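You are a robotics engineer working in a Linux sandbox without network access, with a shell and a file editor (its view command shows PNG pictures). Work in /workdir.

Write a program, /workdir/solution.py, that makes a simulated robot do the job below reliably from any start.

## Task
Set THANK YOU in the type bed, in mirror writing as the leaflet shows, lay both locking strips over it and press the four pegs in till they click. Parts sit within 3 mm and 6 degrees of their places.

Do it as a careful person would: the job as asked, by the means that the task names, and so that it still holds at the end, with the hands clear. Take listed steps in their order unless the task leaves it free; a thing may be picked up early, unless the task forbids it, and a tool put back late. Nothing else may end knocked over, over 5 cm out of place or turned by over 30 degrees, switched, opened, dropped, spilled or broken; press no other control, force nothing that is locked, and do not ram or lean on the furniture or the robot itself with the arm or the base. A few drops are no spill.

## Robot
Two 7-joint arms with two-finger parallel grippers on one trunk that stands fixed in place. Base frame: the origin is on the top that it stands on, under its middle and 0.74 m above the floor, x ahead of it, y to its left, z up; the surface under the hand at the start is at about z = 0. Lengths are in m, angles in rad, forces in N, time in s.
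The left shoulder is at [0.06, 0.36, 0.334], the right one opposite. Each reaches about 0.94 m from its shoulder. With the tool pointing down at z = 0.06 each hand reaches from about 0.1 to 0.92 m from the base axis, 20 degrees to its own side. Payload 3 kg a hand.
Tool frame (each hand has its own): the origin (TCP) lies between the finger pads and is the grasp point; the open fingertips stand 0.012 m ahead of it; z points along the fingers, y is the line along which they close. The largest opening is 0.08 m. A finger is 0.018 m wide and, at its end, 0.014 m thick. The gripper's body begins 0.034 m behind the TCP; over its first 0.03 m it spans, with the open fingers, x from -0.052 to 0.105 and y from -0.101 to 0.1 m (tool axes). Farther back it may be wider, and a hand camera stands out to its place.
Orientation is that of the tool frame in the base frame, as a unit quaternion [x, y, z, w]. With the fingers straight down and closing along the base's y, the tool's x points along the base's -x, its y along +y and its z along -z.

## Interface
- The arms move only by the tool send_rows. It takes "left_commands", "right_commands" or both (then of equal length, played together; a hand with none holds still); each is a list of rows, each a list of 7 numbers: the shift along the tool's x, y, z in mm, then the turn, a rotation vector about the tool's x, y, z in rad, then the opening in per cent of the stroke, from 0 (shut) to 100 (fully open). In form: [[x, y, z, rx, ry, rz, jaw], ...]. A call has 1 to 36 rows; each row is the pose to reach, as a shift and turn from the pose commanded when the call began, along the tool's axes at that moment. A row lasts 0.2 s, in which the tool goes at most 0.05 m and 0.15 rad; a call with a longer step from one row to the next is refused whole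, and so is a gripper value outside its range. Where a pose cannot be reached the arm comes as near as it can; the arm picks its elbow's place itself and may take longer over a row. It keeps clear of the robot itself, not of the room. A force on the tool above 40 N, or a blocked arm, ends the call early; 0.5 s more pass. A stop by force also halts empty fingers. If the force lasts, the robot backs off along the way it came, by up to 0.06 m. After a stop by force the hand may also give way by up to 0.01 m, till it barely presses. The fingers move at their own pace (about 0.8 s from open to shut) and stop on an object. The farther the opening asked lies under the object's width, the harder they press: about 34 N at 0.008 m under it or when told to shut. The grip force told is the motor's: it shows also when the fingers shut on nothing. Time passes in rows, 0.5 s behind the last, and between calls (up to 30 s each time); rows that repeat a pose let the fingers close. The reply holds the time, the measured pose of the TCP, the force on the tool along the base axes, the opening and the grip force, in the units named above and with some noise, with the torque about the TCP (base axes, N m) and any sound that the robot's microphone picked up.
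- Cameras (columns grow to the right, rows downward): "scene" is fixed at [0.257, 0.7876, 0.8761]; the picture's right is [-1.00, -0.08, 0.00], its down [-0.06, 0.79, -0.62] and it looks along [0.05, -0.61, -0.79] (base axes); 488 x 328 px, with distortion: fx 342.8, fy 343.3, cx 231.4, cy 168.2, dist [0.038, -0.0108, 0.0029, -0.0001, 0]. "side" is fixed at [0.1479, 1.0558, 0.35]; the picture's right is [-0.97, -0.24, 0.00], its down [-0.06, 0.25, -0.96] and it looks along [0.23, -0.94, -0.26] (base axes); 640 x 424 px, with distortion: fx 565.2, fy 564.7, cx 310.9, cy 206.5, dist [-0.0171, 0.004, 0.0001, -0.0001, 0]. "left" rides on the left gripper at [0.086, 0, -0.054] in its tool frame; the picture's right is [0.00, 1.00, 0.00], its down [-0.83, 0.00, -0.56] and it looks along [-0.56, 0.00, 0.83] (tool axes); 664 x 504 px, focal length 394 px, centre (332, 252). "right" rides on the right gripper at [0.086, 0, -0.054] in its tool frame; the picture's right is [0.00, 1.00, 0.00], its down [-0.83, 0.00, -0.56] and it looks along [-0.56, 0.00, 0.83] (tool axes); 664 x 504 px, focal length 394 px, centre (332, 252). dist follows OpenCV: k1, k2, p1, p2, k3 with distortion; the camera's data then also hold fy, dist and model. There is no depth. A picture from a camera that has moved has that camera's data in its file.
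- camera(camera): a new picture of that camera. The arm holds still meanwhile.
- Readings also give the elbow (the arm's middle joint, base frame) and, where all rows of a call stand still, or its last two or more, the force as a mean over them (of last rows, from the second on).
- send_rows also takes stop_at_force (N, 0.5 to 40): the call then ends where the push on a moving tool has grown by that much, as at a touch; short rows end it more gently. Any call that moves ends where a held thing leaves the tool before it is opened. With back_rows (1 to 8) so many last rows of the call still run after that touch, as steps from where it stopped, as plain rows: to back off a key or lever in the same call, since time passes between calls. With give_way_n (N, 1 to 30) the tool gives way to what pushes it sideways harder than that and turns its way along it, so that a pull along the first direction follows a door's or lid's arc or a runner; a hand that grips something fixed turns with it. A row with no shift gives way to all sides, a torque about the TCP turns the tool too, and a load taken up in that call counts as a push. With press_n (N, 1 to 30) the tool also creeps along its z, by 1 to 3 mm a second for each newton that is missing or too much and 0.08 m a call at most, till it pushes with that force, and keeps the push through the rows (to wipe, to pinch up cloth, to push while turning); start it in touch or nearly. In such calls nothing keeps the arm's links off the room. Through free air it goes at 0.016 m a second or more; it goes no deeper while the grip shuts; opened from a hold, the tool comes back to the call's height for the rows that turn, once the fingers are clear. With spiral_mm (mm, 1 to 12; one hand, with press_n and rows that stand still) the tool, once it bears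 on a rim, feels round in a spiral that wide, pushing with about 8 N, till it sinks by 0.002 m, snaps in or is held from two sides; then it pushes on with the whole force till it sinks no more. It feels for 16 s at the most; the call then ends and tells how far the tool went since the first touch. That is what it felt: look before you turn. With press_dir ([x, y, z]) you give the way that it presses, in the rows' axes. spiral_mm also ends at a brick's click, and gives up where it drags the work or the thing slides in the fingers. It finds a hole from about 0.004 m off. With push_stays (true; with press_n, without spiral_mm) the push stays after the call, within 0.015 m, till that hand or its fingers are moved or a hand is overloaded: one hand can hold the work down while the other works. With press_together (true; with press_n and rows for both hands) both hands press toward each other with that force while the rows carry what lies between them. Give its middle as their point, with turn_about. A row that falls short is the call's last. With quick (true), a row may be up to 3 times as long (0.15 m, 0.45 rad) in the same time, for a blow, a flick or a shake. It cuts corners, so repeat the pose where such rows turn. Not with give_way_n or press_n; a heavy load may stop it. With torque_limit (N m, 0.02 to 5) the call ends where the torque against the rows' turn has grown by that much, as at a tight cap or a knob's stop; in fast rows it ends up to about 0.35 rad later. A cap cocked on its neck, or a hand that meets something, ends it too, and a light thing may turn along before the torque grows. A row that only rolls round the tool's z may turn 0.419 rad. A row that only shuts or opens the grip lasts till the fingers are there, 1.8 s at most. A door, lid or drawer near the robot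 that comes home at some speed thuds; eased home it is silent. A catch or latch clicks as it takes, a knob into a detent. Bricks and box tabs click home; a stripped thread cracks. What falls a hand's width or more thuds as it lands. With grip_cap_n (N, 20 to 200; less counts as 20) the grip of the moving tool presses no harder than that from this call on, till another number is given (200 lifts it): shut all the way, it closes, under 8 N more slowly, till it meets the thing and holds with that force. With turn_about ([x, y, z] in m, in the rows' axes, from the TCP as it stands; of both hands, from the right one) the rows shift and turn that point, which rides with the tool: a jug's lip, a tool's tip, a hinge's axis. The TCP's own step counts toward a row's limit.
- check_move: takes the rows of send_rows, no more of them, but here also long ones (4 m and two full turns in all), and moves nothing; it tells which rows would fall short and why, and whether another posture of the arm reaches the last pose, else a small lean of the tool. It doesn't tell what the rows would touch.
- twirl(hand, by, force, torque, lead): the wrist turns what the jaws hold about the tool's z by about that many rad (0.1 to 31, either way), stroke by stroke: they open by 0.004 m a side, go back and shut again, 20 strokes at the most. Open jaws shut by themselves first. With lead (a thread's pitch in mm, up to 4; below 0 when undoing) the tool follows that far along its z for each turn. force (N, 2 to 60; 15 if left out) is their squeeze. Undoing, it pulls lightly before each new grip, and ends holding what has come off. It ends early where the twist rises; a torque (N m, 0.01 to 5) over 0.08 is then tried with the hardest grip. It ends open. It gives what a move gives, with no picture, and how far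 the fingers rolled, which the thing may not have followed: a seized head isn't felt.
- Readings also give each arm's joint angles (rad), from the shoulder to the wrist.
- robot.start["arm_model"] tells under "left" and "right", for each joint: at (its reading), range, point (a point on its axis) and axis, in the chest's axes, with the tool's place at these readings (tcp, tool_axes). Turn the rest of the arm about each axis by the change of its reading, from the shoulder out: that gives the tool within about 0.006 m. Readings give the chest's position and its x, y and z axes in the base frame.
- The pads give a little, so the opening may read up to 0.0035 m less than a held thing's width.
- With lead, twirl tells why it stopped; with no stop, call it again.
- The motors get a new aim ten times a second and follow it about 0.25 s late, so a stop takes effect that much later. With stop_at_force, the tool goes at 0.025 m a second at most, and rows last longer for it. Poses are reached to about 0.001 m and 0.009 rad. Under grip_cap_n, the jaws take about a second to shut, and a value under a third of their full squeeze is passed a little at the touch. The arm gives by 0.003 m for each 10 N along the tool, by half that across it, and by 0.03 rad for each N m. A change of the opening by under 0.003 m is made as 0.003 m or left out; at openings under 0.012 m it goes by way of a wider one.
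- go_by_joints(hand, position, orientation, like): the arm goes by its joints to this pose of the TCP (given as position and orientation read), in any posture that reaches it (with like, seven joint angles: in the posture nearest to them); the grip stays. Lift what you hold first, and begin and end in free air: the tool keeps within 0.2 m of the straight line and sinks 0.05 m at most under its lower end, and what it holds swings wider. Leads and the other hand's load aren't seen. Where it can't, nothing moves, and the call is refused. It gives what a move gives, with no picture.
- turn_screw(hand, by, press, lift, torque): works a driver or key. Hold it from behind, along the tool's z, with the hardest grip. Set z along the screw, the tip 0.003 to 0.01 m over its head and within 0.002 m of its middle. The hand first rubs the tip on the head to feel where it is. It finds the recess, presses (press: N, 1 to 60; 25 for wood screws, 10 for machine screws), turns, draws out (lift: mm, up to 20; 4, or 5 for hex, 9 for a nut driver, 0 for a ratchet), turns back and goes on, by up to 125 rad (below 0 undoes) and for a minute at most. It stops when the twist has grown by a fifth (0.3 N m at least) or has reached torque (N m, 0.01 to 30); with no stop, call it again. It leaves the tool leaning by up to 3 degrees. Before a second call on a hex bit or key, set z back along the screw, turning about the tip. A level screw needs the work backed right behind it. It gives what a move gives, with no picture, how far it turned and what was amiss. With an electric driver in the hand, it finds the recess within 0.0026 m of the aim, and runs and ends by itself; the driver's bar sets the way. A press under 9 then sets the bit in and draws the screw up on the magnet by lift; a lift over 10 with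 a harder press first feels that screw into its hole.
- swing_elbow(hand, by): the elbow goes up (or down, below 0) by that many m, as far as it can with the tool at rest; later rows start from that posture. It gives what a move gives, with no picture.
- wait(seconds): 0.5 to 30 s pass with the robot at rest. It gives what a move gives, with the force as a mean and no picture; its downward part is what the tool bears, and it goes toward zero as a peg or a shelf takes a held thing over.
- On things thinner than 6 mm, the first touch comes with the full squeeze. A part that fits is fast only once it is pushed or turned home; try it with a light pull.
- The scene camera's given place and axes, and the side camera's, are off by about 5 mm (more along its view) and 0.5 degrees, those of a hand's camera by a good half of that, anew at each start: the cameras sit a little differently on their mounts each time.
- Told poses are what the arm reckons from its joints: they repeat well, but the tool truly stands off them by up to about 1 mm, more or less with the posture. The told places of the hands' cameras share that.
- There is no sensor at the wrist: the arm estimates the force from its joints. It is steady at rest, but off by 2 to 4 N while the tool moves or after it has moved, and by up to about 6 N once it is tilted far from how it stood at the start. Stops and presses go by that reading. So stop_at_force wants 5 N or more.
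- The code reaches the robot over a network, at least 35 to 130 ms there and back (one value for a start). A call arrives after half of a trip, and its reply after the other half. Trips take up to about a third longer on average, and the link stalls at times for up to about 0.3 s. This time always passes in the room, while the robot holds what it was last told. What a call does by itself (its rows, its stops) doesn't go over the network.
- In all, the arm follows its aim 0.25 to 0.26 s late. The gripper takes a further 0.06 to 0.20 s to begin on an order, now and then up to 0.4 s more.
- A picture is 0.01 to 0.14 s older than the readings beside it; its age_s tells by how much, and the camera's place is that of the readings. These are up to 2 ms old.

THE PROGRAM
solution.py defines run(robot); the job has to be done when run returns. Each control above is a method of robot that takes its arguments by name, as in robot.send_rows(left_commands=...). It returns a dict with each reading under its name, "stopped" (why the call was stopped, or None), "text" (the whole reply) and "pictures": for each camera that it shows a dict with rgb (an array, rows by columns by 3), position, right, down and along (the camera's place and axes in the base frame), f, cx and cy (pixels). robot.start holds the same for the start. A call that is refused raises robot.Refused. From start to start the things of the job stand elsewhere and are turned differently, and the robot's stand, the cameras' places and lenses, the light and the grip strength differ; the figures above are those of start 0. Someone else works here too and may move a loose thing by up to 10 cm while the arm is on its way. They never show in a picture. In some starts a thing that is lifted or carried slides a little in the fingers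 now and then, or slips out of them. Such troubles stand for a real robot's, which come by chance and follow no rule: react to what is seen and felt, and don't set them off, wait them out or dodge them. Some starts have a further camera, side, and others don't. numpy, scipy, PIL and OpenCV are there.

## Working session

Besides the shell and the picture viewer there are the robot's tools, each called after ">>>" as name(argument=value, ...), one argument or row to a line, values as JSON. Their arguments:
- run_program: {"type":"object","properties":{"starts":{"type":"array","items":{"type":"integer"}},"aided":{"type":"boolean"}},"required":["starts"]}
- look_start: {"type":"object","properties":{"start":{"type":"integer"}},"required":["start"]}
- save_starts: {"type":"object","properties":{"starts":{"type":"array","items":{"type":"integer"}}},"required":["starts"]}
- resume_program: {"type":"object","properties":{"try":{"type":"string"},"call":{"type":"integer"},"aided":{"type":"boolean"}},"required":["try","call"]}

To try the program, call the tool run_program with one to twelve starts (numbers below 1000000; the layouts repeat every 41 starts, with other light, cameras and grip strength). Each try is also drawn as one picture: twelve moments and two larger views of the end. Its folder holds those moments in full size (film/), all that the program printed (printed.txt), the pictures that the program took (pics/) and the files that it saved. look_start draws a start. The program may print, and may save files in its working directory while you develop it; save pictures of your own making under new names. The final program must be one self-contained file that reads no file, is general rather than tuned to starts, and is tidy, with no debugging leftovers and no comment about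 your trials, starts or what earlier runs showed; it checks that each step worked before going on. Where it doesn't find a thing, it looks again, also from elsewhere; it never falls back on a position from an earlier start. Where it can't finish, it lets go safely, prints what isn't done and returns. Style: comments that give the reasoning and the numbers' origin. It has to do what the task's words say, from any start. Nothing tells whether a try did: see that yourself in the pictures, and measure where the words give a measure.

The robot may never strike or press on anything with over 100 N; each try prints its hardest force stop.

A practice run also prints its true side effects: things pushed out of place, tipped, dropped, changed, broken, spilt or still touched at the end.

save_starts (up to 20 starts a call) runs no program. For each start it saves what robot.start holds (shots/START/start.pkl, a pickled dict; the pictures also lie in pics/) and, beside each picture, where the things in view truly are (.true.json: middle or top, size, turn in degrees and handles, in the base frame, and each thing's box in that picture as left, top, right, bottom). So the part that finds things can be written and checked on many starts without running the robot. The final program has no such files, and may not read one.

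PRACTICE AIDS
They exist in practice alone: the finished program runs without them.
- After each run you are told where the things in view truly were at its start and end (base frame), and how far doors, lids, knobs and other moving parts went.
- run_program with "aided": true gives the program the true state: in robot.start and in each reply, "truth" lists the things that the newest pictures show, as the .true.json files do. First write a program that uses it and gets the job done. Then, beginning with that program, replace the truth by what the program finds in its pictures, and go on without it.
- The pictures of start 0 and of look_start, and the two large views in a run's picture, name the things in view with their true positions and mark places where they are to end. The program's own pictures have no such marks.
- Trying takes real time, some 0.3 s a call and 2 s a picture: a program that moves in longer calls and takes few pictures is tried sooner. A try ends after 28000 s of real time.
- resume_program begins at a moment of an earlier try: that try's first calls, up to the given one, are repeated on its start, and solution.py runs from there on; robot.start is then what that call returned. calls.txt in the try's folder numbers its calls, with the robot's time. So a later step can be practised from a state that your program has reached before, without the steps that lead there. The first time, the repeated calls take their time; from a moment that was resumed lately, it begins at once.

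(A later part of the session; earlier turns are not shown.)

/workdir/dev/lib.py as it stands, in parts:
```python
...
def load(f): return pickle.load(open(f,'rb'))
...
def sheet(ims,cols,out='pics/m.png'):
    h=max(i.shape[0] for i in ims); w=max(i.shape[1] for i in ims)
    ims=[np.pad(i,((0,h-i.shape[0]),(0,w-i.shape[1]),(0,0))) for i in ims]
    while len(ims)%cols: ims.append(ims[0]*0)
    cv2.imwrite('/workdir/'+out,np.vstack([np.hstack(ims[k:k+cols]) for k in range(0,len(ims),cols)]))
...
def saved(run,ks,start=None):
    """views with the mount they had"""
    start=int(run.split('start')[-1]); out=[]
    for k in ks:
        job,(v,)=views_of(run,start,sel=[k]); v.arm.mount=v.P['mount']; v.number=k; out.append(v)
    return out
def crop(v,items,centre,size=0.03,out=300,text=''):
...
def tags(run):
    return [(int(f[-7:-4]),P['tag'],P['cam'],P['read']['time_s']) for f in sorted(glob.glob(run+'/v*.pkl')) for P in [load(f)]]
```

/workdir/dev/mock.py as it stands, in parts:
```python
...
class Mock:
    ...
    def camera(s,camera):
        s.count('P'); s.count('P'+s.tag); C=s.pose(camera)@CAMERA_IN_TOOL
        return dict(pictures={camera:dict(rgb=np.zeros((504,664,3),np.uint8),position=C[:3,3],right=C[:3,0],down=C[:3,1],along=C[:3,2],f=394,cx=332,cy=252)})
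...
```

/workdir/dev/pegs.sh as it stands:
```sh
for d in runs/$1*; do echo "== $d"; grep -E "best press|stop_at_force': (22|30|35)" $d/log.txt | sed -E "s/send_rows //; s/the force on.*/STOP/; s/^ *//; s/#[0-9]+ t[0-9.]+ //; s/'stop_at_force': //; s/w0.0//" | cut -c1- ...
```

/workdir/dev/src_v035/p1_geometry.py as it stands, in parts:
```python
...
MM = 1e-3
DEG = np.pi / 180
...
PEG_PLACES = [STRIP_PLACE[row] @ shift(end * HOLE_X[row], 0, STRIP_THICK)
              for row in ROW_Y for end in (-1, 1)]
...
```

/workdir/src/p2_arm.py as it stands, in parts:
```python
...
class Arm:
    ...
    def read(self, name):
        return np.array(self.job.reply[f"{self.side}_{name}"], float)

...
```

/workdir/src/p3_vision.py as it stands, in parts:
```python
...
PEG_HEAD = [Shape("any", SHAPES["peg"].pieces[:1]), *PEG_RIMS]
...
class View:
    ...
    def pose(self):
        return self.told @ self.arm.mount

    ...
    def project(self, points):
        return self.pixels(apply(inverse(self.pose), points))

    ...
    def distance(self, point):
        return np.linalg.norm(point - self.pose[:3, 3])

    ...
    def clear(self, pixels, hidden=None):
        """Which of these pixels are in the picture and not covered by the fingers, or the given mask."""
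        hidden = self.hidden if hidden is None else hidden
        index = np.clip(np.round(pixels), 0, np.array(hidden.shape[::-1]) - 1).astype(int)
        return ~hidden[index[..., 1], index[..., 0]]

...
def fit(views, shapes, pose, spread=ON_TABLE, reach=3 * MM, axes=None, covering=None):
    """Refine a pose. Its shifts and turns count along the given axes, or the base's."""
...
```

>>> run_program(
  starts=[55,50,96,91,56,57,58,59,61,62,64],
)

```text
start 55: the program ran to its end; ended at 1180 s after 775 calls; force stops 0; side effects: none; picture: runs/038_start55/film.png
truly, at the start (base frame, m): letter t block middle [0.208, 0.184, 0.019], turned 73.0 degrees; letter h block middle [0.355, -0.164, 0.019], turned -17.0 degrees; letter a block middle [0.345, -0.052, 0.019], turned -10.0 degrees; letter n block middle [0.504, -0.098, 0.019], turned 145.0 degrees; letter k block middle [0.091, 0.201, 0.019], turned 87.0 degrees; long locking strip middle [0.436, 0.456, 0.004], turned 61.0 degrees; letter y block middle [0.549, -0.236, 0.019], turned 130.0 degrees; letter o block middle [0.449, -0.007, 0.019], turned -8.0 degrees; letter u block middle [0.268, -0.265, 0.019], turned 164.0 degrees; short locking strip middle [0.44, 0.236, 0.004], turned -93.0 degrees; locking peg middle [0.302, -0.07, 0.009], turned 117.0 degrees; locking peg middle [0.187, -0.207, 0.009], turned 52.0 degrees; locking peg middle [0.383, 0.143, 0.012], turned -6.0 degrees; locking peg middle [0.597, -0.155, 0.009], turned 63.0 degrees; leaflet middle [0.664, 0.1, 0.133], turned -90.0 degrees; letter l block middle [0.28, -0.145, 0.019], turned -110.0 degrees
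truly, at the end (base frame, m): letter t block middle [0.339, 0.04, 0.031], turned -90.0 degrees; letter h block middle [0.339, 0.07, 0.031], turned 90.0 degrees; letter a block middle [0.339, 0.1, 0.031], turned -90.0 degrees; letter n block middle [0.339, 0.13, 0.031], turned -90.0 degrees; letter k block middle [0.339, 0.16, 0.031], turned -90.0 degrees; long locking strip middle [0.34, 0.1, 0.03], turned -90.0 degrees; letter y block middle [0.281, 0.07, 0.031], turned -90.0 degrees; letter o block middle [0.281, 0.1, 0.031], turned -90.0 degrees; letter u block middle [0.281, 0.13, 0.031], turned -90.0 degrees; short locking strip middle [0.281, 0.1, 0.03], turned -90.0 degrees; locking peg middle [0.339, 0.19, 0.034], turned 87.0 degrees; locking peg middle [0.281, 0.04, 0.035], turned 88.0 degrees; locking peg middle [0.281, 0.16, 0.034], turned -16.0 degrees; locking peg middle [0.339, 0.01, 0.034], turned -15.0 degrees; letter e block middle [0.285, 0.41, 0.019], turned -75.0 degrees
Done: THANK YOU is set, both strips lie over it and all four pegs clicked.

start 50: the program ran to its end; ended at 1011 s after 671 calls; force stops 0; side effects: none; picture: runs/038_start50/film.png
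truly, at the start (base frame, m): letter t block middle [0.539, 0.28, 0.019], turned 14.0 degrees; letter h block middle [0.208, -0.033, 0.019], turned 21.0 degrees; letter a block middle [0.194, 0.137, 0.019], turned 87.0 degrees; letter n block middle [0.124, -0.055, 0.019], turned -50.0 degrees; letter k block middle [0.534, -0.007, 0.019], turned -161.0 degrees; long locking strip middle [0.379, 0.292, 0.004], turned -66.0 degrees; letter y block middle [0.498, -0.22, 0.019], turned 89.0 degrees; letter o block middle [0.54, 0.103, 0.019], turned -170.0 degrees; letter u block middle [0.271, -0.176, 0.019], turned 72.0 degrees; short locking strip middle [0.433, -0.09, 0.004], turned -123.0 degrees; locking peg middle [0.184, -0.081, 0.009], turned -100.0 degrees; locking peg middle [0.206, -0.124, 0.009], turned 110.0 degrees; locking peg middle [0.438, -0.335, 0.009], turned 146.0 degrees; locking peg middle [0.315, -0.318, 0.009], turned 43.0 degrees; leaflet middle [0.666, -0.001, 0.133], turned -90.0 degrees; letter l block middle [0.28, -0.245, 0.019], turned -110.0 degrees
truly, at the end (base frame, m): letter t block middle [0.339, -0.06, 0.031], turned -90.0 degrees; letter h block middle [0.339, -0.03, 0.031], turned 90.0 degrees; letter a block middle [0.339, 0.0, 0.031], turned -90.0 degrees; letter n block middle [0.339, 0.03, 0.031], turned -90.0 degrees; letter k block middle [0.339, 0.06, 0.031], turned -90.0 degrees; long locking strip middle [0.339, 0.0, 0.03], turned -90.0 degrees; letter y block middle [0.281, -0.03, 0.031], turned -90.0 degrees; letter o block middle [0.281, 0.0, 0.031], turned 90.0 degrees; letter u block middle [0.281, 0.03, 0.031], turned -90.0 degrees; short locking strip middle [0.281, 0.0, 0.03], turned -90.0 degrees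; locking peg middle [0.339, 0.09, 0.034], turned -105.0 degrees; locking peg middle [0.339, -0.09, 0.034], turned 91.0 degrees; locking peg middle [0.281, 0.06, 0.034], turned -46.0 degrees; locking peg middle [0.281, -0.06, 0.034], turned 79.0 degrees
Done: THANK YOU is set, both strips lie over it and all four pegs clicked.

start 96: the program ran to its end; ended at 1121 s after 745 calls; force stops 0; side effects: none; picture: runs/038_start96/film.png
truly, at the start (base frame, m): letter t block middle [0.208, 0.184, 0.019], turned 73.0 degrees; letter h block middle [0.355, -0.164, 0.019], turned -17.0 degrees; letter a block middle [0.345, -0.052, 0.019], turned -10.0 degrees; letter n block middle [0.504, -0.098, 0.019], turned 145.0 degrees; letter k block middle [0.091, 0.201, 0.019], turned 87.0 degrees; long locking strip middle [0.436, 0.456, 0.004], turned 61.0 degrees; letter y block middle [0.549, -0.236, 0.019], turned 130.0 degrees; letter o block middle [0.449, -0.007, 0.019], turned -8.0 degrees; letter u block middle [0.268, -0.265, 0.019], turned 164.0 degrees; short locking strip middle [0.44, 0.236, 0.004], turned -93.0 degrees; locking peg middle [0.302, -0.07, 0.009], turned 117.0 degrees; locking peg middle [0.187, -0.207, 0.009], turned 52.0 degrees; locking peg middle [0.383, 0.143, 0.012], turned -6.0 degrees; locking peg middle [0.597, -0.155, 0.009], turned 63.0 degrees; leaflet middle [0.664, 0.1, 0.133], turned -90.0 degrees; carton of blank cards middle [0.69, -0.52, 0.035], turned -83.0 degrees
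truly, at the end (base frame, m): letter t block middle [0.339, 0.04, 0.031], turned -90.0 degrees; letter h block middle [0.339, 0.07, 0.031], turned 90.0 degrees; letter a block middle [0.339, 0.1, 0.031], turned -90.0 degrees; letter n block middle [0.339, 0.13, 0.031], turned -89.0 degrees; letter k block middle [0.339, 0.16, 0.031], turned -90.0 degrees; long locking strip middle [0.339, 0.1, 0.03], turned -90.0 degrees; letter y block middle [0.281, 0.07, 0.031], turned -90.0 degrees; letter o block middle [0.281, 0.1, 0.031], turned -90.0 degrees; letter u block middle [0.281, 0.13, 0.031], turned -90.0 degrees; short locking strip middle [0.281, 0.1, 0.03], turned -90.0 degrees; locking peg middle [0.339, 0.01, 0.034], turned 92.0 degrees; locking peg middle [0.281, 0.04, 0.034], turned 92.0 degrees; locking peg middle [0.339, 0.19, 0.034], turned -135.0 degrees; locking peg middle [0.281, 0.16, 0.034], turned -8.0 degrees; letter e block middle [0.285, 0.41, 0.019], turned -75.0 degrees
solution.py:2320: UserWarning: Gimbal lock detected. Setting third angle to zero since it is not possible to uniquely determine all angles.
  if r is not None: L('->', r, f'{time.time() - t:.1f}s' if cls is Planner else '')
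solution.py:2302: UserWarning: Gimbal lock detected. Setting third angle to zero since it is not possible to uniquely determine all angles.
  def L(*a): print('  ' * _depth[0] + ' '.join(map(_fmt, a)), file=_log)
Done: THANK YOU is set, both strips lie over it and all four pegs clicked.

start 91: the program ran to its end; ended at 881 s after 621 calls; force stops 0; side effects: none; picture: runs/038_start91/film.png
truly, at the start (base frame, m): letter t block middle [0.539, 0.28, 0.019], turned 14.0 degrees; letter h block middle [0.208, -0.033, 0.019], turned 21.0 degrees; letter a block middle [0.194, 0.137, 0.019], turned 87.0 degrees; letter n block middle [0.124, -0.055, 0.019], turned -50.0 degrees; letter k block middle [0.534, -0.007, 0.019], turned -161.0 degrees; long locking strip middle [0.379, 0.292, 0.004], turned -66.0 degrees; letter y block middle [0.498, -0.22, 0.019], turned 89.0 degrees; letter o block middle [0.54, 0.103, 0.019], turned -170.0 degrees; letter u block middle [0.271, -0.176, 0.019], turned 72.0 degrees; short locking strip middle [0.433, -0.09, 0.004], turned -123.0 degrees; locking peg middle [0.184, -0.081, 0.009], turned -100.0 degrees; locking peg middle [0.206, -0.124, 0.009], turned 110.0 degrees; locking peg middle [0.438, -0.335, 0.009], turned 146.0 degrees; locking peg middle [0.315, -0.318, 0.009], turned 43.0 degrees; leaflet middle [0.666, -0.001, 0.133], turned -90.0 degrees; carton of blank cards middle [0.69, -0.62, 0.035], turned -83.0 degrees
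truly, at the end (base frame, m): letter t block middle [0.339, -0.06, 0.031], turned -90.0 degrees; letter h block middle [0.339, -0.03, 0.031], turned 90.0 degrees; letter a block middle [0.339, 0.0, 0.031], turned -90.0 degrees; letter n block middle [0.339, 0.03, 0.031], turned -90.0 degrees; letter k block middle [0.339, 0.06, 0.031], turned -90.0 degrees; long locking strip middle [0.34, 0.0, 0.03], turned -90.0 degrees; letter y block middle [0.281, -0.03, 0.031], turned -90.0 degrees; letter o block middle [0.281, 0.0, 0.031], turned 90.0 degrees; letter u block middle [0.281, 0.03, 0.031], turned -90.0 degrees; short locking strip middle [0.281, 0.0, 0.03], turned -90.0 degrees; locking peg middle [0.339, 0.09, 0.034], turned -105.0 degrees; locking peg middle [0.339, -0.09, 0.034], turned 89.0 degrees; locking peg middle [0.281, 0.06, 0.034], turned -105.0 degrees; locking peg middle [0.281, -0.06, 0.034], turned 74.0 degrees
Done: THANK YOU is set, both strips lie over it and all four pegs clicked.

start 56: the program ran to its end; ended at 1163 s after 779 calls; force stops 0; side effects: none; picture: runs/038_start56/film.png
truly, at the start (base frame, m): letter t block middle [0.249, 0.284, 0.019], turned 170.0 degrees; letter h block middle [0.333, -0.071, 0.019], turned -136.0 degrees; letter a block middle [0.301, 0.315, 0.019], turned -90.0 degrees; letter n block middle [0.595, -0.217, 0.019], turned 36.0 degrees; letter k block middle [0.506, 0.349, 0.019], turned 133.0 degrees; long locking strip middle [0.427, 0.444, 0.004], turned 81.0 degrees; letter y block middle [0.362, -0.238, 0.019], turned -50.0 degrees; letter o block middle [0.227, 0.403, 0.019], turned 14.0 degrees; letter u block middle [0.135, -0.216, 0.019], turned -31.0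 degrees; short locking strip middle [0.45, 0.212, 0.004], turned -9.0 degrees; locking peg middle [0.519, 0.008, 0.009], turned 77.0 degrees; locking peg middle [0.336, 0.236, 0.009], turned 2.0 degrees; locking peg middle [0.155, 0.092, 0.009], turned -71.0 degrees; locking peg middle [0.495, -0.089, 0.009], turned -96.0 degrees; leaflet middle [0.654, 0.119, 0.133], turned -87.0 degrees; letter e block middle [0.285, 0.41, 0.019], turned -75.0 degrees
truly, at the end (base frame, m): letter t block middle [0.339, 0.04, 0.031], turned -90.0 degrees; letter h block middle [0.339, 0.07, 0.031], turned -90.0 degrees; letter a block middle [0.339, 0.1, 0.031], turned -90.0 degrees; letter n block middle [0.339, 0.13, 0.031], turned 90.0 degrees; letter k block middle [0.339, 0.16, 0.031], turned -90.0 degrees; long locking strip middle [0.339, 0.1, 0.03], turned -90.0 degrees; letter y block middle [0.281, 0.07, 0.031], turned -90.0 degrees; letter o block middle [0.281, 0.1, 0.031], turned 90.0 degrees; letter u block middle [0.281, 0.13, 0.031], turned -90.0 degrees; short locking strip middle [0.281, 0.101, 0.03], turned 90.0 degrees; locking peg middle [0.339, 0.19, 0.034], turned 46.0 degrees; locking peg middle [0.281, 0.04, 0.034], turned 15.0 degrees; locking peg middle [0.281, 0.16, 0.034], turned 74.0 degrees; locking peg middle [0.339, 0.01, 0.034], turned -76.0 degrees; letter e block middle [0.285, 0.41, 0.019], turned -75.0 degrees
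Done: THANK YOU is set, both strips lie over it and all four pegs clicked.

start 57: the program ran to its end; ended at 879 s after 629 calls; force stops 0; side effects: none; picture: runs/038_start57/film.png
truly, at the start (base frame, m): letter t block middle [0.458, 0.064, 0.019], turned 98.0 degrees; letter h block middle [0.466, 0.005, 0.019], turned -146.0 degrees; letter a block middle [0.199, 0.339, 0.019], turned 8.0 degrees; letter n block middle [0.27, -0.094, 0.019], turned -89.0 degrees; letter k block middle [0.407, 0.284, 0.019], turned -163.0 degrees; long locking strip middle [0.464, 0.382, 0.004], turned 18.0 degrees; letter y block middle [0.138, -0.137, 0.019], turned -100.0 degrees; letter o block middle [0.515, 0.152, 0.019], turned 53.0 degrees; letter u block middle [0.332, -0.057, 0.019], turned -129.0 degrees; short locking strip middle [0.172, 0.213, 0.004], turned -83.0 degrees; locking peg middle [0.399, 0.23, 0.009], turned -91.0 degrees; locking peg middle [0.106, 0.023, 0.009], turned 30.0 degrees; locking peg middle [0.158, 0.072, 0.009], turned 177.0 degrees; locking peg middle [0.526, -0.026, 0.009], turned -76.0 degrees; leaflet middle [0.664, 0.1, 0.133], turned -90.0 degrees
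truly, at the end (base frame, m): letter t block middle [0.339, 0.04, 0.031], turned -90.0 degrees; letter h block middle [0.339, 0.07, 0.031], turned -90.0 degrees; letter a block middle [0.339, 0.1, 0.031], turned -90.0 degrees; letter n block middle [0.339, 0.13, 0.031], turned -90.0 degrees; letter k block middle [0.339, 0.16, 0.031], turned -90.0 degrees; long locking strip middle [0.339, 0.1, 0.03], turned -90.0 degrees; letter y block middle [0.281, 0.07, 0.031], turned -90.0 degrees; letter o block middle [0.281, 0.1, 0.031], turned -90.0 degrees; letter u block middle [0.281, 0.13, 0.031], turned -90.0 degrees; short locking strip middle [0.281, 0.1, 0.03], turned -90.0 degrees; locking peg middle [0.339, 0.19, 0.034], turned 90.0 degrees; locking peg middle [0.281, 0.04, 0.034], turned -76.0 degrees; locking peg middle [0.281, 0.16, 0.034], turned 75.0 degrees; locking peg middle [0.339, 0.01, 0.034], turned -106.0 degrees; letter e block middle [0.285, 0.41, 0.019], turned -75.0 degrees
Done: THANK YOU is set, both strips lie over it and all four pegs clicked.

start 58: the program ran to its end; ended at 896 s after 589 calls; force stops 0; side effects: none; picture: runs/038_start58/film.png
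truly, at the start (base frame, m): letter t block middle [0.501, 0.381, 0.019], turned -96.0 degrees; letter h block middle [0.506, -0.079, 0.019], turned 52.0 degrees; letter a block middle [0.313, 0.365, 0.019], turned 97.0 degrees; letter n block middle [0.217, 0.104, 0.019], turned -1.0 degrees; letter k block middle [0.118, 0.133, 0.019], turned -89.0 degrees; long locking strip middle [0.403, 0.423, 0.004], turned 114.0 degrees; letter y block middle [0.616, -0.157, 0.019], turned 24.0 degrees; letter o block middle [0.199, 0.235, 0.019], turned -28.0 degrees; letter u block middle [0.522, -0.132, 0.019], turned 31.0 degrees; short locking strip middle [0.459, 0.177, 0.004], turned -135.0 degrees; locking peg middle [0.43, 0.003, 0.009], turned -128.0 degrees; locking peg middle [0.333, -0.211, 0.009], turned -167.0 degrees; locking peg middle [0.148, -0.193, 0.009], turned 121.0 degrees; locking peg middle [0.396, -0.282, 0.009], turned 25.0 degrees; leaflet middle [0.664, 0.1, 0.133], turned -90.0 degrees; letter e block middle [0.285, 0.41, 0.019], turned -75.0 degrees
truly, at the end (base frame, m): letter t block middle [0.339, 0.04, 0.031], turned -90.0 degrees; letter h block middle [0.339, 0.07, 0.031], turned 90.0 degrees; letter a block middle [0.339, 0.1, 0.031], turned -90.0 degrees; letter n block middle [0.339, 0.13, 0.031], turned 90.0 degrees; letter k block middle [0.339, 0.16, 0.031], turned -90.0 degrees; long locking strip middle [0.339, 0.1, 0.03], turned 90.0 degrees; letter y block middle [0.281, 0.07, 0.031], turned -90.0 degrees; letter o block middle [0.281, 0.1, 0.031], turned -90.0 degrees; letter u block middle [0.281, 0.13, 0.031], turned -90.0 degrees; short locking strip middle [0.281, 0.1, 0.03], turned -90.0 degrees; locking peg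 middle [0.339, 0.19, 0.034], turned -88.0 degrees; locking peg middle [0.281, 0.16, 0.034], turned 76.0 degrees; locking peg middle [0.339, 0.01, 0.034], turned 77.0 degrees; locking peg middle [0.281, 0.04, 0.034], turned -92.0 degrees; letter e block middle [0.285, 0.41, 0.019], turned -75.0 degrees
Done: THANK YOU is set, both strips lie over it and all four pegs clicked.

start 59: the program ran to its end; ended at 1041 s after 687 calls; force stops 0; side effects: none; picture: runs/038_start59/film.png
truly, at the start (base frame, m): letter t block middle [0.434, 0.236, 0.019], turned -114.0 degrees; letter h block middle [0.257, -0.168, 0.019], turned -157.0 degrees; letter a block middle [0.505, 0.254, 0.019], turned 55.0 degrees; letter n block middle [0.352, -0.073, 0.019], turned 67.0 degrees; letter k block middle [0.208, 0.209, 0.019], turned 89.0 degrees; long locking strip middle [0.418, 0.394, 0.004], turned 111.0 degrees; letter y block middle [0.158, 0.183, 0.019], turned -45.0 degrees; letter o block middle [0.185, 0.373, 0.019], turned 84.0 degrees; letter u block middle [0.316, 0.041, 0.019], turned 120.0 degrees; short locking strip middle [0.483, 0.122, 0.004], turned 124.0 degrees; locking peg middle [0.136, -0.133, 0.009], turned 100.0 degrees; locking peg middle [0.406, 0.012, 0.009], turned 38.0 degrees; locking peg middle [0.479, 0.018, 0.009], turned 160.0 degrees; locking peg middle [0.235, 0.055, 0.009], turned 128.0 degrees; leaflet middle [0.664, 0.2, 0.133], turned -90.0 degrees; letter e block middle [0.285, 0.51, 0.019], turned -75.0 degrees
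truly, at the end (base frame, m): letter t block middle [0.339, 0.14, 0.031], turned -90.0 degrees; letter h block middle [0.339, 0.17, 0.031], turned -90.0 degrees; letter a block middle [0.339, 0.2, 0.031], turned -90.0 degrees; letter n block middle [0.339, 0.23, 0.031], turned 90.0 degrees; letter k block middle [0.339, 0.26, 0.031], turned -90.0 degrees; long locking strip middle [0.339, 0.2, 0.03], turned 90.0 degrees; letter y block middle [0.281, 0.17, 0.031], turned -90.0 degrees; letter o block middle [0.281, 0.2, 0.031], turned 90.0 degrees; letter u block middle [0.281, 0.23, 0.031], turned -90.0 degrees; short locking strip middle [0.281, 0.201, 0.03], turned 90.0 degrees; locking peg middle [0.281, 0.14, 0.034], turned 104.0 degrees; locking peg middle [0.339, 0.29, 0.034], turned 49.0 degrees; locking peg middle [0.281, 0.26, 0.034], turned 104.0 degrees; locking peg middle [0.339, 0.11, 0.034], turned 104.0 degrees; letter e block middle [0.285, 0.51, 0.019], turned -75.0 degrees
Done: THANK YOU is set, both strips lie over it and all four pegs clicked.

start 61: the program ran to its end; ended at 1250 s after 785 calls; force stops 0; side effects: none; picture: runs/038_start61/film.png
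truly, at the start (base frame, m): letter t block middle [0.357, 0.459, 0.019], turned 69.0 degrees; letter h block middle [0.588, -0.147, 0.019], turned 120.0 degrees; letter a block middle [0.203, 0.166, 0.019], turned 8.0 degrees; letter n block middle [0.31, -0.229, 0.019], turned -111.0 degrees; letter k block middle [0.345, 0.248, 0.019], turned 134.0 degrees; long locking strip middle [0.465, 0.376, 0.004], turned 74.0 degrees; letter y block middle [0.101, -0.183, 0.019], turned 162.0 degrees; letter o block middle [0.443, 0.229, 0.019], turned -78.0 degrees; letter u block middle [0.191, 0.019, 0.019], turned -88.0 degrees; short locking strip middle [0.481, 0.049, 0.004], turned -89.0 degrees; locking peg middle [0.443, 0.114, 0.012], turned -175.0 degrees; locking peg middle [0.435, 0.171, 0.009], turned 113.0 degrees; locking peg middle [0.429, -0.013, 0.009], turned 19.0 degrees; locking peg middle [0.396, 0.015, 0.009], turned -15.0 degrees; letter l block middle [0.28, -0.145, 0.019], turned -110.0 degrees; leaflet middle [0.651, 0.115, 0.133], turned -91.0 degrees
truly, at the end (base frame, m): letter t block middle [0.339, 0.04, 0.031], turned -91.0 degrees; letter h block middle [0.339, 0.07, 0.031], turned 90.0 degrees; letter a block middle [0.339, 0.1, 0.031], turned -91.0 degrees; letter n block middle [0.339, 0.13, 0.031], turned -90.0 degrees; letter k block middle [0.339, 0.16, 0.031], turned -89.0 degrees; long locking strip middle [0.339, 0.1, 0.03], turned -90.0 degrees; letter y block middle [0.281, 0.07, 0.031], turned -90.0 degrees; letter o block middle [0.281, 0.1, 0.031], turned -90.0 degrees; letter u block middle [0.281, 0.13, 0.031], turned -90.0 degrees; short locking strip middle [0.281, 0.1, 0.03], turned 90.0 degrees; locking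 peg middle [0.339, 0.01, 0.034], turned 52.0 degrees; locking peg middle [0.339, 0.19, 0.034], turned 77.0 degrees; locking peg middle [0.281, 0.16, 0.034], turned 105.0 degrees; locking peg middle [0.281, 0.04, 0.034], turned -16.0 degrees; letter e block middle [0.285, 0.41, 0.019], turned -75.0 degrees
Done: THANK YOU is set, both strips lie over it and all four pegs clicked.

start 62: the program ran to its end; ended at 1208 s after 772 calls; force stops 1, the hardest at 40 N; side effects: none; picture: runs/038_start62/film.png
truly, at the start (base frame, m): letter t block middle [0.154, 0.075, 0.019], turned -134.0 degrees; letter h block middle [0.467, 0.027, 0.019], turned 153.0 degrees; letter a block middle [0.214, 0.367, 0.019], turned 122.0 degrees; letter n block middle [0.152, -0.114, 0.019], turned 132.0 degrees; letter k block middle [0.095, 0.117, 0.019], turned -67.0 degrees; long locking strip middle [0.386, 0.171, 0.004], turned -155.0 degrees; letter y block middle [0.288, -0.2, 0.019], turned -85.0 degrees; letter o block middle [0.23, 0.141, 0.019], turned -142.0 degrees; letter u block middle [0.356, -0.381, 0.019], turned 42.0 degrees; short locking strip middle [0.398, 0.016, 0.004], turned -87.0 degrees; locking peg middle [0.458, -0.047, 0.009], turned 117.0 degrees; locking peg middle [0.393, -0.095, 0.009], turned -102.0 degrees; locking peg middle [0.299, -0.429, 0.009], turned -32.0 degrees; locking peg middle [0.039, -0.107, 0.009], turned 70.0 degrees; leaflet middle [0.603, -0.038, 0.133], turned -90.0 degrees; carton of blank cards middle [0.64, -0.62, 0.035], turned -83.0 degrees
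truly, at the end (base frame, m): letter t block middle [0.289, -0.06, 0.031], turned -90.0 degrees; letter h block middle [0.289, -0.03, 0.031], turned 90.0 degrees; letter a block middle [0.289, 0.0, 0.031], turned -90.0 degrees; letter n block middle [0.289, 0.03, 0.031], turned 90.0 degrees; letter k block middle [0.289, 0.06, 0.031], turned -90.0 degrees; long locking strip middle [0.289, 0.0, 0.03], turned 90.0 degrees; letter y block middle [0.231, -0.03, 0.031], turned -90.0 degrees; letter o block middle [0.231, 0.0, 0.031], turned 90.0 degrees; letter u block middle [0.231, 0.03, 0.031], turned -90.0 degrees; short locking strip middle [0.231, 0.0, 0.03], turned -90.0 degrees; locking peg middle [0.289, -0.09, 0.034], turned 75.0 degrees; locking peg middle [0.289, 0.09, 0.034], turned -96.0 degrees; locking peg middle [0.231, -0.06, 0.034], turned -95.0 degrees; locking peg middle [0.231, 0.06, 0.034], turned 105.0 degrees
Done: THANK YOU is set, both strips lie over it and all four pegs clicked.

start 64: the program ran to its end; ended at 920 s after 636 calls; force stops 0; side effects: none; picture: runs/038_start64/film.png
truly, at the start (base frame, m): letter t block middle [0.147, 0.11, 0.019], turned 149.0 degrees; letter h block middle [0.178, -0.072, 0.019], turned -62.0 degrees; letter a block middle [0.316, 0.322, 0.019], turned 27.0 degrees; letter n block middle [0.139, -0.207, 0.019], turned -180.0 degrees; letter k block middle [0.499, 0.223, 0.019], turned 111.0 degrees; long locking strip middle [0.52, 0.43, 0.004], turned 78.0 degrees; letter y block middle [0.302, -0.088, 0.019], turned 151.0 degrees; letter o block middle [0.149, 0.05, 0.019], turned 0.0 degrees; letter u block middle [0.361, -0.09, 0.019], turned -134.0 degrees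; short locking strip middle [0.423, 0.171, 0.004], turned -100.0 degrees; locking peg middle [0.493, 0.101, 0.009], turned 119.0 degrees; locking peg middle [0.466, 0.006, 0.009], turned -44.0 degrees; locking peg middle [0.402, -0.034, 0.009], turned -146.0 degrees; locking peg middle [0.512, -0.22, 0.009], turned -118.0 degrees; leaflet middle [0.665, 0.1, 0.133], turned -90.0 degrees; carton of blank cards middle [0.69, -0.52, 0.035], turned -83.0 degrees
truly, at the end (base frame, m): letter t block middle [0.339, 0.04, 0.031], turned -90.0 degrees; letter h block middle [0.339, 0.07, 0.031], turned -90.0 degrees; letter a block middle [0.339, 0.1, 0.031], turned -90.0 degrees; letter n block middle [0.339, 0.13, 0.031], turned 90.0 degrees; letter k block middle [0.339, 0.16, 0.031], turned -90.0 degrees; long locking strip middle [0.34, 0.1, 0.03], turned -90.0 degrees; letter y block middle [0.281, 0.07, 0.031], turned -90.0 degrees; letter o block middle [0.281, 0.1, 0.031], turned 90.0 degrees; letter u block middle [0.281, 0.13, 0.031], turned -90.0 degrees; short locking strip middle [0.281, 0.1, 0.03], turned -90.0 degrees; locking peg middle [0.281, 0.16, 0.034], turned 105.0 degrees; locking peg middle [0.339, 0.01, 0.034], turned -87.0 degrees; locking peg middle [0.339, 0.19, 0.034], turned -104.0 degrees; locking peg middle [0.281, 0.04, 0.034], turned -47.0 degrees; letter e block middle [0.285, 0.41, 0.019], turned -75.0 degrees
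Done: THANK YOU is set, both strips lie over it and all four pegs clicked.
```

```bash
cd /workdir; python dev/sum.py 038 | sed 's/|[A-Z]#[0-9]*o* [lr~@o ]*//g; s/ Done: THANK.*//' | cut -c1-330; sh dev/pegs.sh 038_start55 | cut -c1-260;  sh dev/pegs.sh 038_start62 | cut -c1-330; cat dev/t_tilt.py
```

```text
== 038_start50 ['669', '1010.8']
 SURVEY#20RRx 
   {ODD joints 0.15 stopped (left hand): the held thing left the tool;  measured one}
   [Lost block T slipped out of the left hand] SEARCH#77 EXAMINE#82 l INSPECT#339 |long#341 l |short#366 r INSPECT#394 |peg#399o rloo lo@ PRESS#441 'snap' |peg#448 lloo ro@ PRESS#490 'snap' |peg#499 rsk~oo rlo
   {ODD joints 0.66 stopped (right hand): the held thing left the tool;  measured one} 'thud'
   [Lost a peg slipped out of the right hand] SEARCH#541 EXAMINE#543 lup~ rloo lo@ PRESS#609 'snap' |peg#616 llo r PRESS#657 'snap' INSPECT#664
== 038_start55 ['775', '1180.2']
 SURVEY#20 INSPECT#302 |long#304 lo |short#327 r
   {#344 t496.8 send_rows right {'stop_at_force': 15} [439.  236.   42.9] F [ 2.2 -0.3 -0.4] w0.0  the held thing left the tool; }
   [Lost the short strip slipped out of the right hand] SEARCH#345 EXAMINE#350 r INSPECT#382 |peg#387 llo r PRESS#428 'snap' |peg#435 rup~
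   {ODD joints 0.07 stopped (right hand): the held thing left the tool;  measured one}
   [Lost a peg slipped out of the right hand] SEARCH#449 EXAMINE#451 rbo lup~ llo r@ PRESS#537 'snap' |peg#546
   [Lost a peg is no longer where it was] SEARCH#553 EXAMINE#555 lup~ llo
   {#602 t895.5 send_rows left {'stop_at_force': 15} [449.7 166.6  50.5] F [-2.8 -1.1 -1. ] w0.0  the held thing left the tool; }
   [Lost a peg slipped out of the left hand] SEARCH#603 EXAMINE#605 lboo rup~ llo
   {ODD joints 0.09 stopped (left hand): the held thing left the tool;  measured one} 'thud'
   [Lost a peg slipped out of the left hand] SEARCH#662 EXAMINE#665 llo r@ PRESS#710 'snap' |peg#717 llo r@ PRESS#761 'snap' INSPECT#768o
== 038_start56 ['779', '1163.5']
 SURVEY#20o 
   {ODD joints 1.90 stopped (left hand): the held thing left the tool;  measured one} 'thud'
   [Lost block K slipped out of the left hand] SEARCH#185 EXAMINE#190 lsk~
   [Lost block K may have rolled over] SEARCH#223 EXAMINE#228 llo r~ l
   {#294 t456.7 send_rows left {'stop_at_force': 15} [420.8  69.6  80.4] F [ 0.9  1.1 -0.1] w0.0  the held thing left the tool; }
   [Lost block K slipped out of the left hand] SEARCH#295 EXAMINE#297 l@ INSPECT#445o |long#447 lo |short#469 r INSPECT#497 |peg#502 lsk~ llo r@ PRESS#563 'snap' |peg#572 rlo l@ PRESS#614 'snap' |peg#621 rlo
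   {#636 t936.5 send_rows right {'stop_at_force': 15} [159.2  81.9  66. ] F [-0.9 -0.5 -1.5] w0.0  the held thing left the tool; }
   [Lost a peg slipped out of the right hand] SEARCH#637 EXAMINE#640 lup~ llo r@ PRESS#710 'snap' |peg#717 rlo l@ PRESS#768 'snap' INSPECT#775
== 038_start57 ['629', '878.8']
 SURVEY#20 INSPECT#329 |long#334 lo |short#359 r INSPECT#388o |peg#394 llo r PRESS#435 'snap' |peg#442 rsk~ rlo l@ PRESS#502 'snap' |peg#511 llo r@ PRESS#551 'snap' |peg#558 rup~o rlo lo PRESS#618 'snap' INSPECT#625
== 038_start58 ['589', '896.3']
 SURVEY#20oo INSPECT#325 |long#327 lo |short#350 r INSPECT#378 |peg#383 rlo l@ PRESS#425 'snap' |peg#432 llo r@ PRESS#475 'snap' |peg#482 lloo r@ PRESS#527 'snap' |peg#536 rlo lo@ PRESS#578 'snap' INSPECT#585
== 038_start59 ['686', '1040.8']
 SURVEY#20Ro 
   {ODD joints 0.59 stopped (left hand): the held thing left the tool;  measured one}
   [Lost block A slipped out of the left hand] SEARCH#127 EXAMINE#129 l~ l INSPECT#335 |long#340 lo |short#365 r INSPECT#391 |peg#396 rup~ llo r PRESS#461 'snap' |peg#468 lloo r@ PRESS#513 'snap' |peg#520 rup
   {#547 t813.0 send_rows right {'stop_at_force': 15} [488.2  13.5  38.7] F [-2.4 -2.4 -0.1] w0.0  the held thing left the tool; }
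   [Lost a peg slipped out of the right hand] SEARCH#548 EXAMINE#551 rup~ llo r PRESS#624 'snap' |peg#631 llo r@ PRESS#673 'snap' INSPECT#680
== 038_start61 ['785', '1250.0']
 SURVEY#20 |T#46
   [Lost block T is no longer where it was] SEARCH#51 SEARCH#83 EXAMINE#86 l@ INSPECT#344 |long#349 lo |short#374 lsk~ r INSPECT#423 |peg#428
   [Lost a peg is no longer where it was] SEARCH#432 EXAMINE#443..x3 llo r@ PRESS#545 'snap' |peg#552 lbo rup~ rlo l@ PRESS#630 'snap' |peg#637 llo r@ PRESS#678
   [Lost a peg did not stay in its hole] SEARCH#679 EXAMINE#688 r@ PRESS#722 'snap' |peg#731 llo r@ PRESS#772 'snap' INSPECT#779o
== 038_start62 ['771', '1207.6']
oo SURVEY#21o INSPECT#389 |long#394 l |short#419 r~ r INSPECT#469 |peg#474 rlo l@ PRESS#515 'snap' |peg#522 rsk~ llo r@ PRESS#585 'snap' |peg#592 rup~R llo r@ PRESS#678 'snap' |peg#687 rup~ rlo l PRESS#761 'snap' INSPECT#768
== 038_start64 ['636', '920.3']
 SURVEY#20o |N#141
   [Lost block N is no longer where it was] SEARCH#150 EXAMINE#156 l INSPECT#311 |long#316 l |short#342 lo INSPECT#368o |peg#370 rlo l@ PRESS#411 'snap' |peg#420 rlo l PRESS#461 'snap' |peg#468 llo r@ PRESS#509 'snap' |peg#516 rlo l False~ lbo
   {#573 t822.4 send_rows left {'stop_at_force': 15} [443.  100.6  70.9] F [ 1.2 -1.2 -0.1] w0.0  the held thing left the tool; }
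   [Lost a peg slipped out of the left hand] SEARCH#574 EXAMINE#576 rlo lo@ PRESS#623 'snap' INSPECT#632
== 038_start91 ['621', '881.0']
 SURVEY#20oo INSPECT#313 |long#315 l |short#340 r INSPECT#366 |peg#371o rloo lo@ PRESS#410 'snap' |peg#417 lloo ro@ PRESS#458 'snap' |peg#467 rsk~o rloo lo PRESS#534 'snap' |peg#541 llo
   {#556 t783.3 send_rows left {'stop_at_force': 15} [ 322.8 -312.6   39.7] F [-2.4  0.2 -1.1] w0.0  the held thing left the tool; }
   [Lost a peg slipped out of the left hand] SEARCH#557 EXAMINE#562 lloo r@ PRESS#607 'snap' INSPECT#614
== 038_start96 ['745', '1120.8'] solution.py:2320: UserWarning: Gimbal lock detected. Setting third angle to zero since it is not possible to uniquely determine all angles.
  if r is not None: L('->', r, f'{time.time() - t:.1f}s' if cls is Planner else '')
solution.py:2302: UserWarning: Gimbal lock detected. Setting third angle to 
 SURVEY#20 
   {#223 t321.3 send_rows right {'stop_at_force': 15} [ 548.7 -235.1   81.3] F [-1.6  0.6  0.2] w0.0  the held thing left the tool; }
   [Lost block Y slipped out of the right hand] SEARCH#224 EXAMINE#234 cpu8 rlo l~ l@ INSPECT#358 |long#360 lo |short#385 r INSPECT#413 |peg#418
   [Lost a peg is no longer where it was] SEARCH#422 EXAMINE#424 lup~o rlo l@ PRESS#501 'snap' |peg#510 llo r@ PRESS#549 'snap' |peg#558 rup~ llo
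   {#595 t872.9 send_rows left {'stop_at_force': 15} [ 539.  -165.9   53.6] F [-0.2  0.6  1.4] w0.0  the held thing left the tool; }
   [Lost a peg slipped out of the left hand] SEARCH#596 EXAMINE#601 llo
   {ODD joints 0.90 stopped (left hand): the held thing left the tool;  measured one}
   [Lost a peg slipped out of the left hand] SEARCH#622 EXAMINE#626 llo r@ PRESS#675 'snap' |peg#684 llo r@ PRESS#729 'snap' INSPECT#738o
== runs/038_start55

best press Fit(<[338.  190.9  39.6] [-90.    0.1   0.6]> 0.89 120) | right {22} [338.7 191.   58.3] F [ 3.4  5.3 20.4]  {'heard': 'snap'}  | 
best press Fit(<[338.6  11.2  39.9] [109.9   3.1   5.1]> 0.90 120) | right {22} [338.4   9.3  62.2] F [ 1.9 -0.4  3.4]   STOP | right {30} [337.9  10.4  58.6] F [0.9 0.6 1.8]  {'heard': 'snap'} STOP | 
best press Fit(<[280.3 161.8  38.8] [-90.   -0.7  -7. ]> 0.95 120) | right {22} [279.6 158.9  58.3] F [ 1.1 -1.5  3. ]  {'heard': 'snap'} STOP | 
best press Fit(<[279.8  40.   39.3] [-90.    1.4   2. ]> 0.89 120) | right {22} [280.5  39.6  61.5] F [ 0.6 -0.3 -0.2]  {'heard': 'snap'} STOP | 
== runs/038_start62

best press Fit(<[289.6  91.8  38.3] [89.8  0.1  3.9]> 0.91 120) | left {22} [289.2  88.5  58.6] F [-1.2  1.   2.7]  {'heard': 'snap'} STOP | 
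best press Fit(<[288.  -89.5  38. ] [-90.8   1.9   1.6]> 0.91 120) | right {22} [287.7 -90.1  59.4] F [1.3 1.3 0.3]  {'heard': 'snap'} STOP | 
best press Fit(<[230.8  60.3  38.6] [-90.7  -1.4   2.3]> 0.88 120) | right {22} [231.3  61.2  64.3] F [1.  2.6 0.3]   STOP | right {30} [232.3  61.   59.5] F [0.9 1.8 0.6]  {'heard': 'snap'} STOP | 
best press Fit(<[231.  -60.   39.1] [99.8  0.7  0. ]> 0.87 120) | left {22} [231.4 -59.1  58.1] F [-1.2 -1.4  2.6]  {'heard': 'snap'} STOP | 
exec(open('/workdir/dev/lib.py').read())
import re
for run in sorted(glob.glob(f'/workdir/runs/{sys.argv[1]}_start*')):
    T=tags(run); log=open(run+'/log.txt').read()
    S=load(sorted(glob.glob(run+'/state*.pkl'),key=lambda f:int(re.findall(r'(\d+).pkl',f)[0]))[-1]); bed=S['bed']
    snaps=[(float(m[0]),np.array(m[2].split(),float)*MM,'spiral' in m[1]) for m in re.findall(r't([\d.]+) send_rows \w+ (\{.*?\}) \[(.*?)\].*snap',log)]
    V=saved(run,[t[0] for t in T if t[3]>snaps[0][0]]); out=[]
    for t,p,sp in snaps:
        home=min((bed@q for q in PEG_PLACES),key=lambda h:np.linalg.norm(h[:2,3]-p[:2])); c=home[:3,3]; r=[]
        for v in V:
            if v.P['read']['time_s']>t and v.clear(v.project(c)) and v.distance(c)<0.3:
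                f=fit([v], PEG_HEAD, home, (2*MM,)*3+(0.08,0.08,0))
                if f.agreement>0.8: r.append(f.pose[:2,2])
        out.append(f"{np.linalg.norm(np.median(r,0))/DEG:.1f}({len(r)}){'S'*sp}" if r else '-')
    print(run[-11:],*out)
```

```bash
cd /workdir && for r in 030 031 032 034 036 037 038; do echo -n "$r: "; for d in runs/${r}_start*; do echo -n "${d##*start}:$(grep -c 'held thing left the tool; *$\|#[0-9]* t.*held thing left' $d/log.txt) "; done; echo; done; grep -n "passed its limit" runs/038_start62/log.txt | cut -c1-200; grep -n -A8 "PRESS\|press " runs/038_start55/log.txt | tail -12 | cut -c1-200; python dev/t_tilt.py 038;  grep -B12 -A14 "did not stay in its hole" runs/038_start61/log.txt | head -40 | cut -c1-200
```

```text
030: 10:2 5:0 7:0 
031: 11:0 12:0 13:0 2:7 4:1 6:0 8:0 9:0 
032: 14:0 15:0 16:0 17:0 18:0 20:0 21:0 23:0 25:0 26:0 
034: 27:3 28:0 30:1 31:0 32:1 33:0 35:1 36:2 37:3 39:0 40:0 
036: 41:0 42:0 44:2 60:0 63:0 65:0 70:0 71:0 75:0 79:1 80:0 
037: 43:0 45:0 46:0 47:0 48:0 49:0 50:1 51:0 52:0 53:0 54:3 55:0 
038: 50:2 55:4 56:3 57:0 58:0 59:2 61:0 62:0 64:1 91:1 96:3 
124:    #188 t315.3 send_rows right {'press_n': 11, 'spiral_mm': 4} [289.1   0.7  41.4] F [0.9 1.2 0.3] w23.4 {'first touch': [-0.0006, -0.0008, -0.0077]} the force on the tool passed its limit at 40 
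581-    #717 park right array
--
607:    #761 press  right peg<[280.2  40.2  34.1] [-90.  -0.  -0.]> <[280.2  40.2  34.1] [-90.  -0.  -0.]> 3
608:         best press Fit(<[279.8  40.   39.3] [-90.    1.4   2. ]> 0.89 120)
609-      #765 t1160.2 send_rows right {'stop_at_force': 22} [280.5  39.6  61.5] F [ 0.6 -0.3 -0.2] w0.0 {'heard': 'snap'} the force on the tool changed by as much as was asked; the c
610-      #767 t1164.4 send_rows right {'stop_at_force': 18} [278.9  39.2  58.8] F [-0.1  0.7  2.3] w0.0  the force on the tool changed by as much as was asked; the c
611-    -> True 
612-#768 inspect  [4 steps]
613-  #768 park right array
614-  ODD joints 0.16 None
615-  #772 t1175.6 go_by_joints left {} [345.1  63.7 212.5] F [-0.3  0.2 -1.4] w18.6  
616-  #773 shows_set  view124 peg <[-90.  29.  34.] [-0.  0.  0.]>
038_start50 0.4(3) 0.3(4) 0.1(4) -
038_start55 0.1(10) 0.6(7) 0.3(4) -
038_start56 0.1(6) 0.3(3) 0.5(2) -
038_start57 0.2(3) 0.3(4) - -
038_start58 0.2(3) 0.2(5) - -
038_start59 0.1(3) 0.2(4) 0.2(4) -
038_start61 0.3(11) 0.4(7) 0.2(2) -
038_start62 0.4(3) 0.1(3) - -
038_start64 0.1(4) 0.3(8) - -
038_start91 0.6(2) 1.0(3) 0.3(3) -
038_start96 0.1(4) 0.5(3) 0.2(4) -
  #662 set_part  right <[-60. -29.  34.] [-0.  0.  0.]>
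    #662 park left array
       best best Fit(<[280.3 162.3  74.6] [-89.8   0.2   1.1]> 0.88 132)
       in hand view128 ok off grasp [-0.3  0.4  1.1  0.1 -0.7  0. ]
    #670 t1043.3 send_rows right {'stop_at_force': 8} [281.1 160.5  64.4] F [-1.7 -1.8  1.7] w16.4  
       best best Fit(<[280.7 161.1  49. ] [-90.2   0.3  -0.2]> 0.92 132)
       in hand view129 ok off grasp [-0.6  0.5  0.9  0.2 -0.5  0. ]
    fit (view129) dark moved [0. 0. 0.] [0. 0. 0.] 0.00 0
    #675 t1048.9 send_rows right {'stop_at_force': 7} [281.  161.6  56.9] F [-0.8 -0.2  2.6] w16.4  the force on the tool changed by as much as was asked; the c
    #676 t1065.9 send_rows right {'press_n': 11, 'spiral_mm': 4} [281.2 166.   49.8] F [-3.   4.6  7.3] w16.4 {'first touch': [0.0001, 0.0042, -0.0069]} 
    #678 press  right peg<[280.7 161.   33.6] [-90.1   0.    0. ]> <[280.7 161.   33.6] [-90.1   0.    0. ]> 2
         best press Fit(<[280.2 161.1  42.3] [-90.1   0.9   2.4]> 0.53 120)
      !! Lost a peg did not stay in its hole
    !! Lost a peg did not stay in its hole
  #679 search  peg [0.3 0.2 0. ]
    #679 park right array
    #688 examine  peg view133 [337.6 423.2]
      #692 park left array
      search_pose (133, 134, 135, 136, 137) peg [337.6 423.2] Fit(<[282.4 163.6  38.9] [-161.9   10.    -0.9]> 0.55 285) 5.3s
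      -> <[282.4 163.6  38.9] [-161.9   10.    -0.9]> 
    -> peg<[282.4 163.6  38.9] [-161.9   10.    -0.9]> 
  #700 pick  peg<[282.4 163.6  38.9] [-161.9   10.    -0.9]> <[-60. -29.  34.] [-0.  0.  0.]>
    #700 picking 
      -> (right, Grasp(top w18 <[ 0.   0.  14.5] [-130.    0.  180.]>)) 0.1s
    #704 measure  view139 peg<[282.4 163.6  38.9] [-161.9   10.    -0.9]>
    #707 t1120.7 send_rows right {'stop_at_force': 10} [282.1 166.3  54.8] F [-1.8  1.6  1.3] w29.5  
    #710 grip right peg<[282.4 163.6  38.9] [-161.9   10.    -0.9]> Grasp(top w18 <[ 0.   0.  14.5] [-130.    0.  180.]>) <[ 0.1  0.3 15. ] [-129.9   -0.1 -179.8]>
      -> True 
```

```bash
cd /workdir && python - <<'E'
exec(open('dev/lib.py').read())
run='runs/038_start55'
T=tags(run); print(T[-3:])
V=saved(run,[t[0] for t in T[-2:]])
S=load(run+'/state768.pkl'); bed=S['bed']; ims=[]
for v in V:
  for q in PEG_PLACES:
    home=bed@q; c=home[:3,3]
    if v.clear(v.project(c)):
        f=fit([v], PEG_HEAD, home, (2*MM,)*3+(0.08,0.08,0)); print(v.number,c*1000,f.pose[:3,3]*1000,f.pose[:2,2]/DEG,f.agreement,v.distance(c))
        ims.append(crop(v,[],c+[0,0,.006],0.02,240,f'{v.number} {c[:2].round(2)}'))
sheet(ims,5)
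E
cat dev/tail_peg.py; grep -o "locking peg middle \[[^]]*\]" -r runs/0*/printed.txt | head -2; ls runs/038_start55/film | tail -4
```

```text
[(122, 'set_part', 'right', 1139.2), (123, 'press', 'right', 1154.7), (124, 'park', 'left', 1175.6)]
123 [338.176  10.254  34.111] [337.978  10.314  34.85 ] [-0.632 -0.491] 0.9166666666666666 0.14385836391009377
123 [280.055 160.207  34.026] [279.904 160.226  34.111] [-0.07   0.157] 0.8695652173913043 0.23912345115730332
123 [280.152  40.207  34.106] [279.809  41.145  38.09 ] [-1.503 -2.759] 0.8833333333333333 0.14695288742729046
124 [338.03  190.254  33.991] [339.979 189.607  34.337] [ 0.207 -0.655] 0.7033898305084746 0.2817442920248302
124 [338.176  10.254  34.111] [339.021   9.449  34.691] [-0.45   0.389] 0.6869565217391305 0.2836369227383312
124 [280.055 160.207  34.026] [281.641 160.024  34.083] [-0.14  -1.061] 0.6722689075630253 0.2743932641807541
124 [280.152  40.207  34.106] [280.944  39.594  34.284] [-1.007 -0.35 ] 0.6379310344827587 0.2756901074196061
_move = Arm.move
def _pegmove(self, goal, step=0.03, **o):
    if o.get('stop_at_force', 0) >= 15: _pegs(self, 'before %s' % o['stop_at_force'])
    r = _move(self, goal, step, **o)
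    if o.get('stop_at_force', 0) == 18: _pegs(self, 'after 18')
    return r
def _pegs(arm, text):
    T = arm.job.robot.camera(camera=arm.side).get('truth') or []
    for t in T:
        if 'peg' in t['name'] and np.linalg.norm(np.array(t['centre'][:2]) - arm.pose[:2, 3]) < 0.02: L('PEGTRUTH', text, str(t['centre']), str(t['size']), str(t.get('yaw')))
Arm.move = _pegmove
08_742s.png
09_871s.png
10_1018s.png
11_1180s.png
```

View /workdir/pics/m.png

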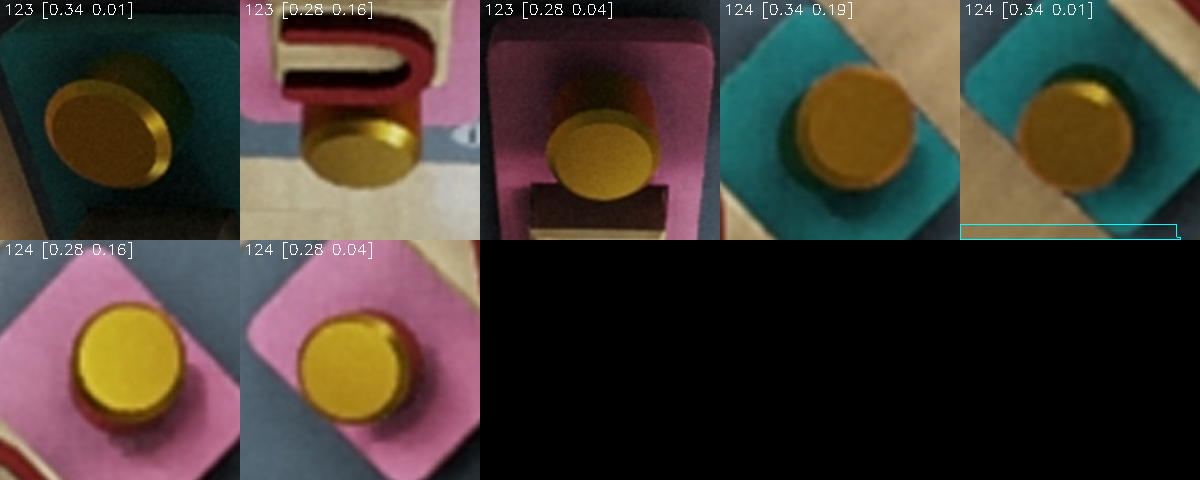

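```bash
cd /workdir && tail -12 runs/038_start55/calls.txt | cut -c1-120; cat > solution.py <<'E'
def run(robot):
    for cam in ("left", "right", "scene"):
        for t in robot.camera(camera=cam).get("truth") or []:
            if "peg" in t["name"] or "strip" in t["name"]:
                print(cam, t["name"], t["centre"], t["tilt"], t["foot_top_z"])
E
```

```text
764 1157.1 s send_rows
765 1160.2 s send_rows
766 1161.2 s send_rows
767 1164.4 s send_rows
768 1165.6 s send_rows
769 1168.6 s go_by_joints
770 1170.7 s go_by_joints
771 1173.2 s go_by_joints
772 1175.6 s go_by_joints
773 1175.7 s camera
774 1178.4 s go_by_joints
775 1180.2 s go_by_joints
```

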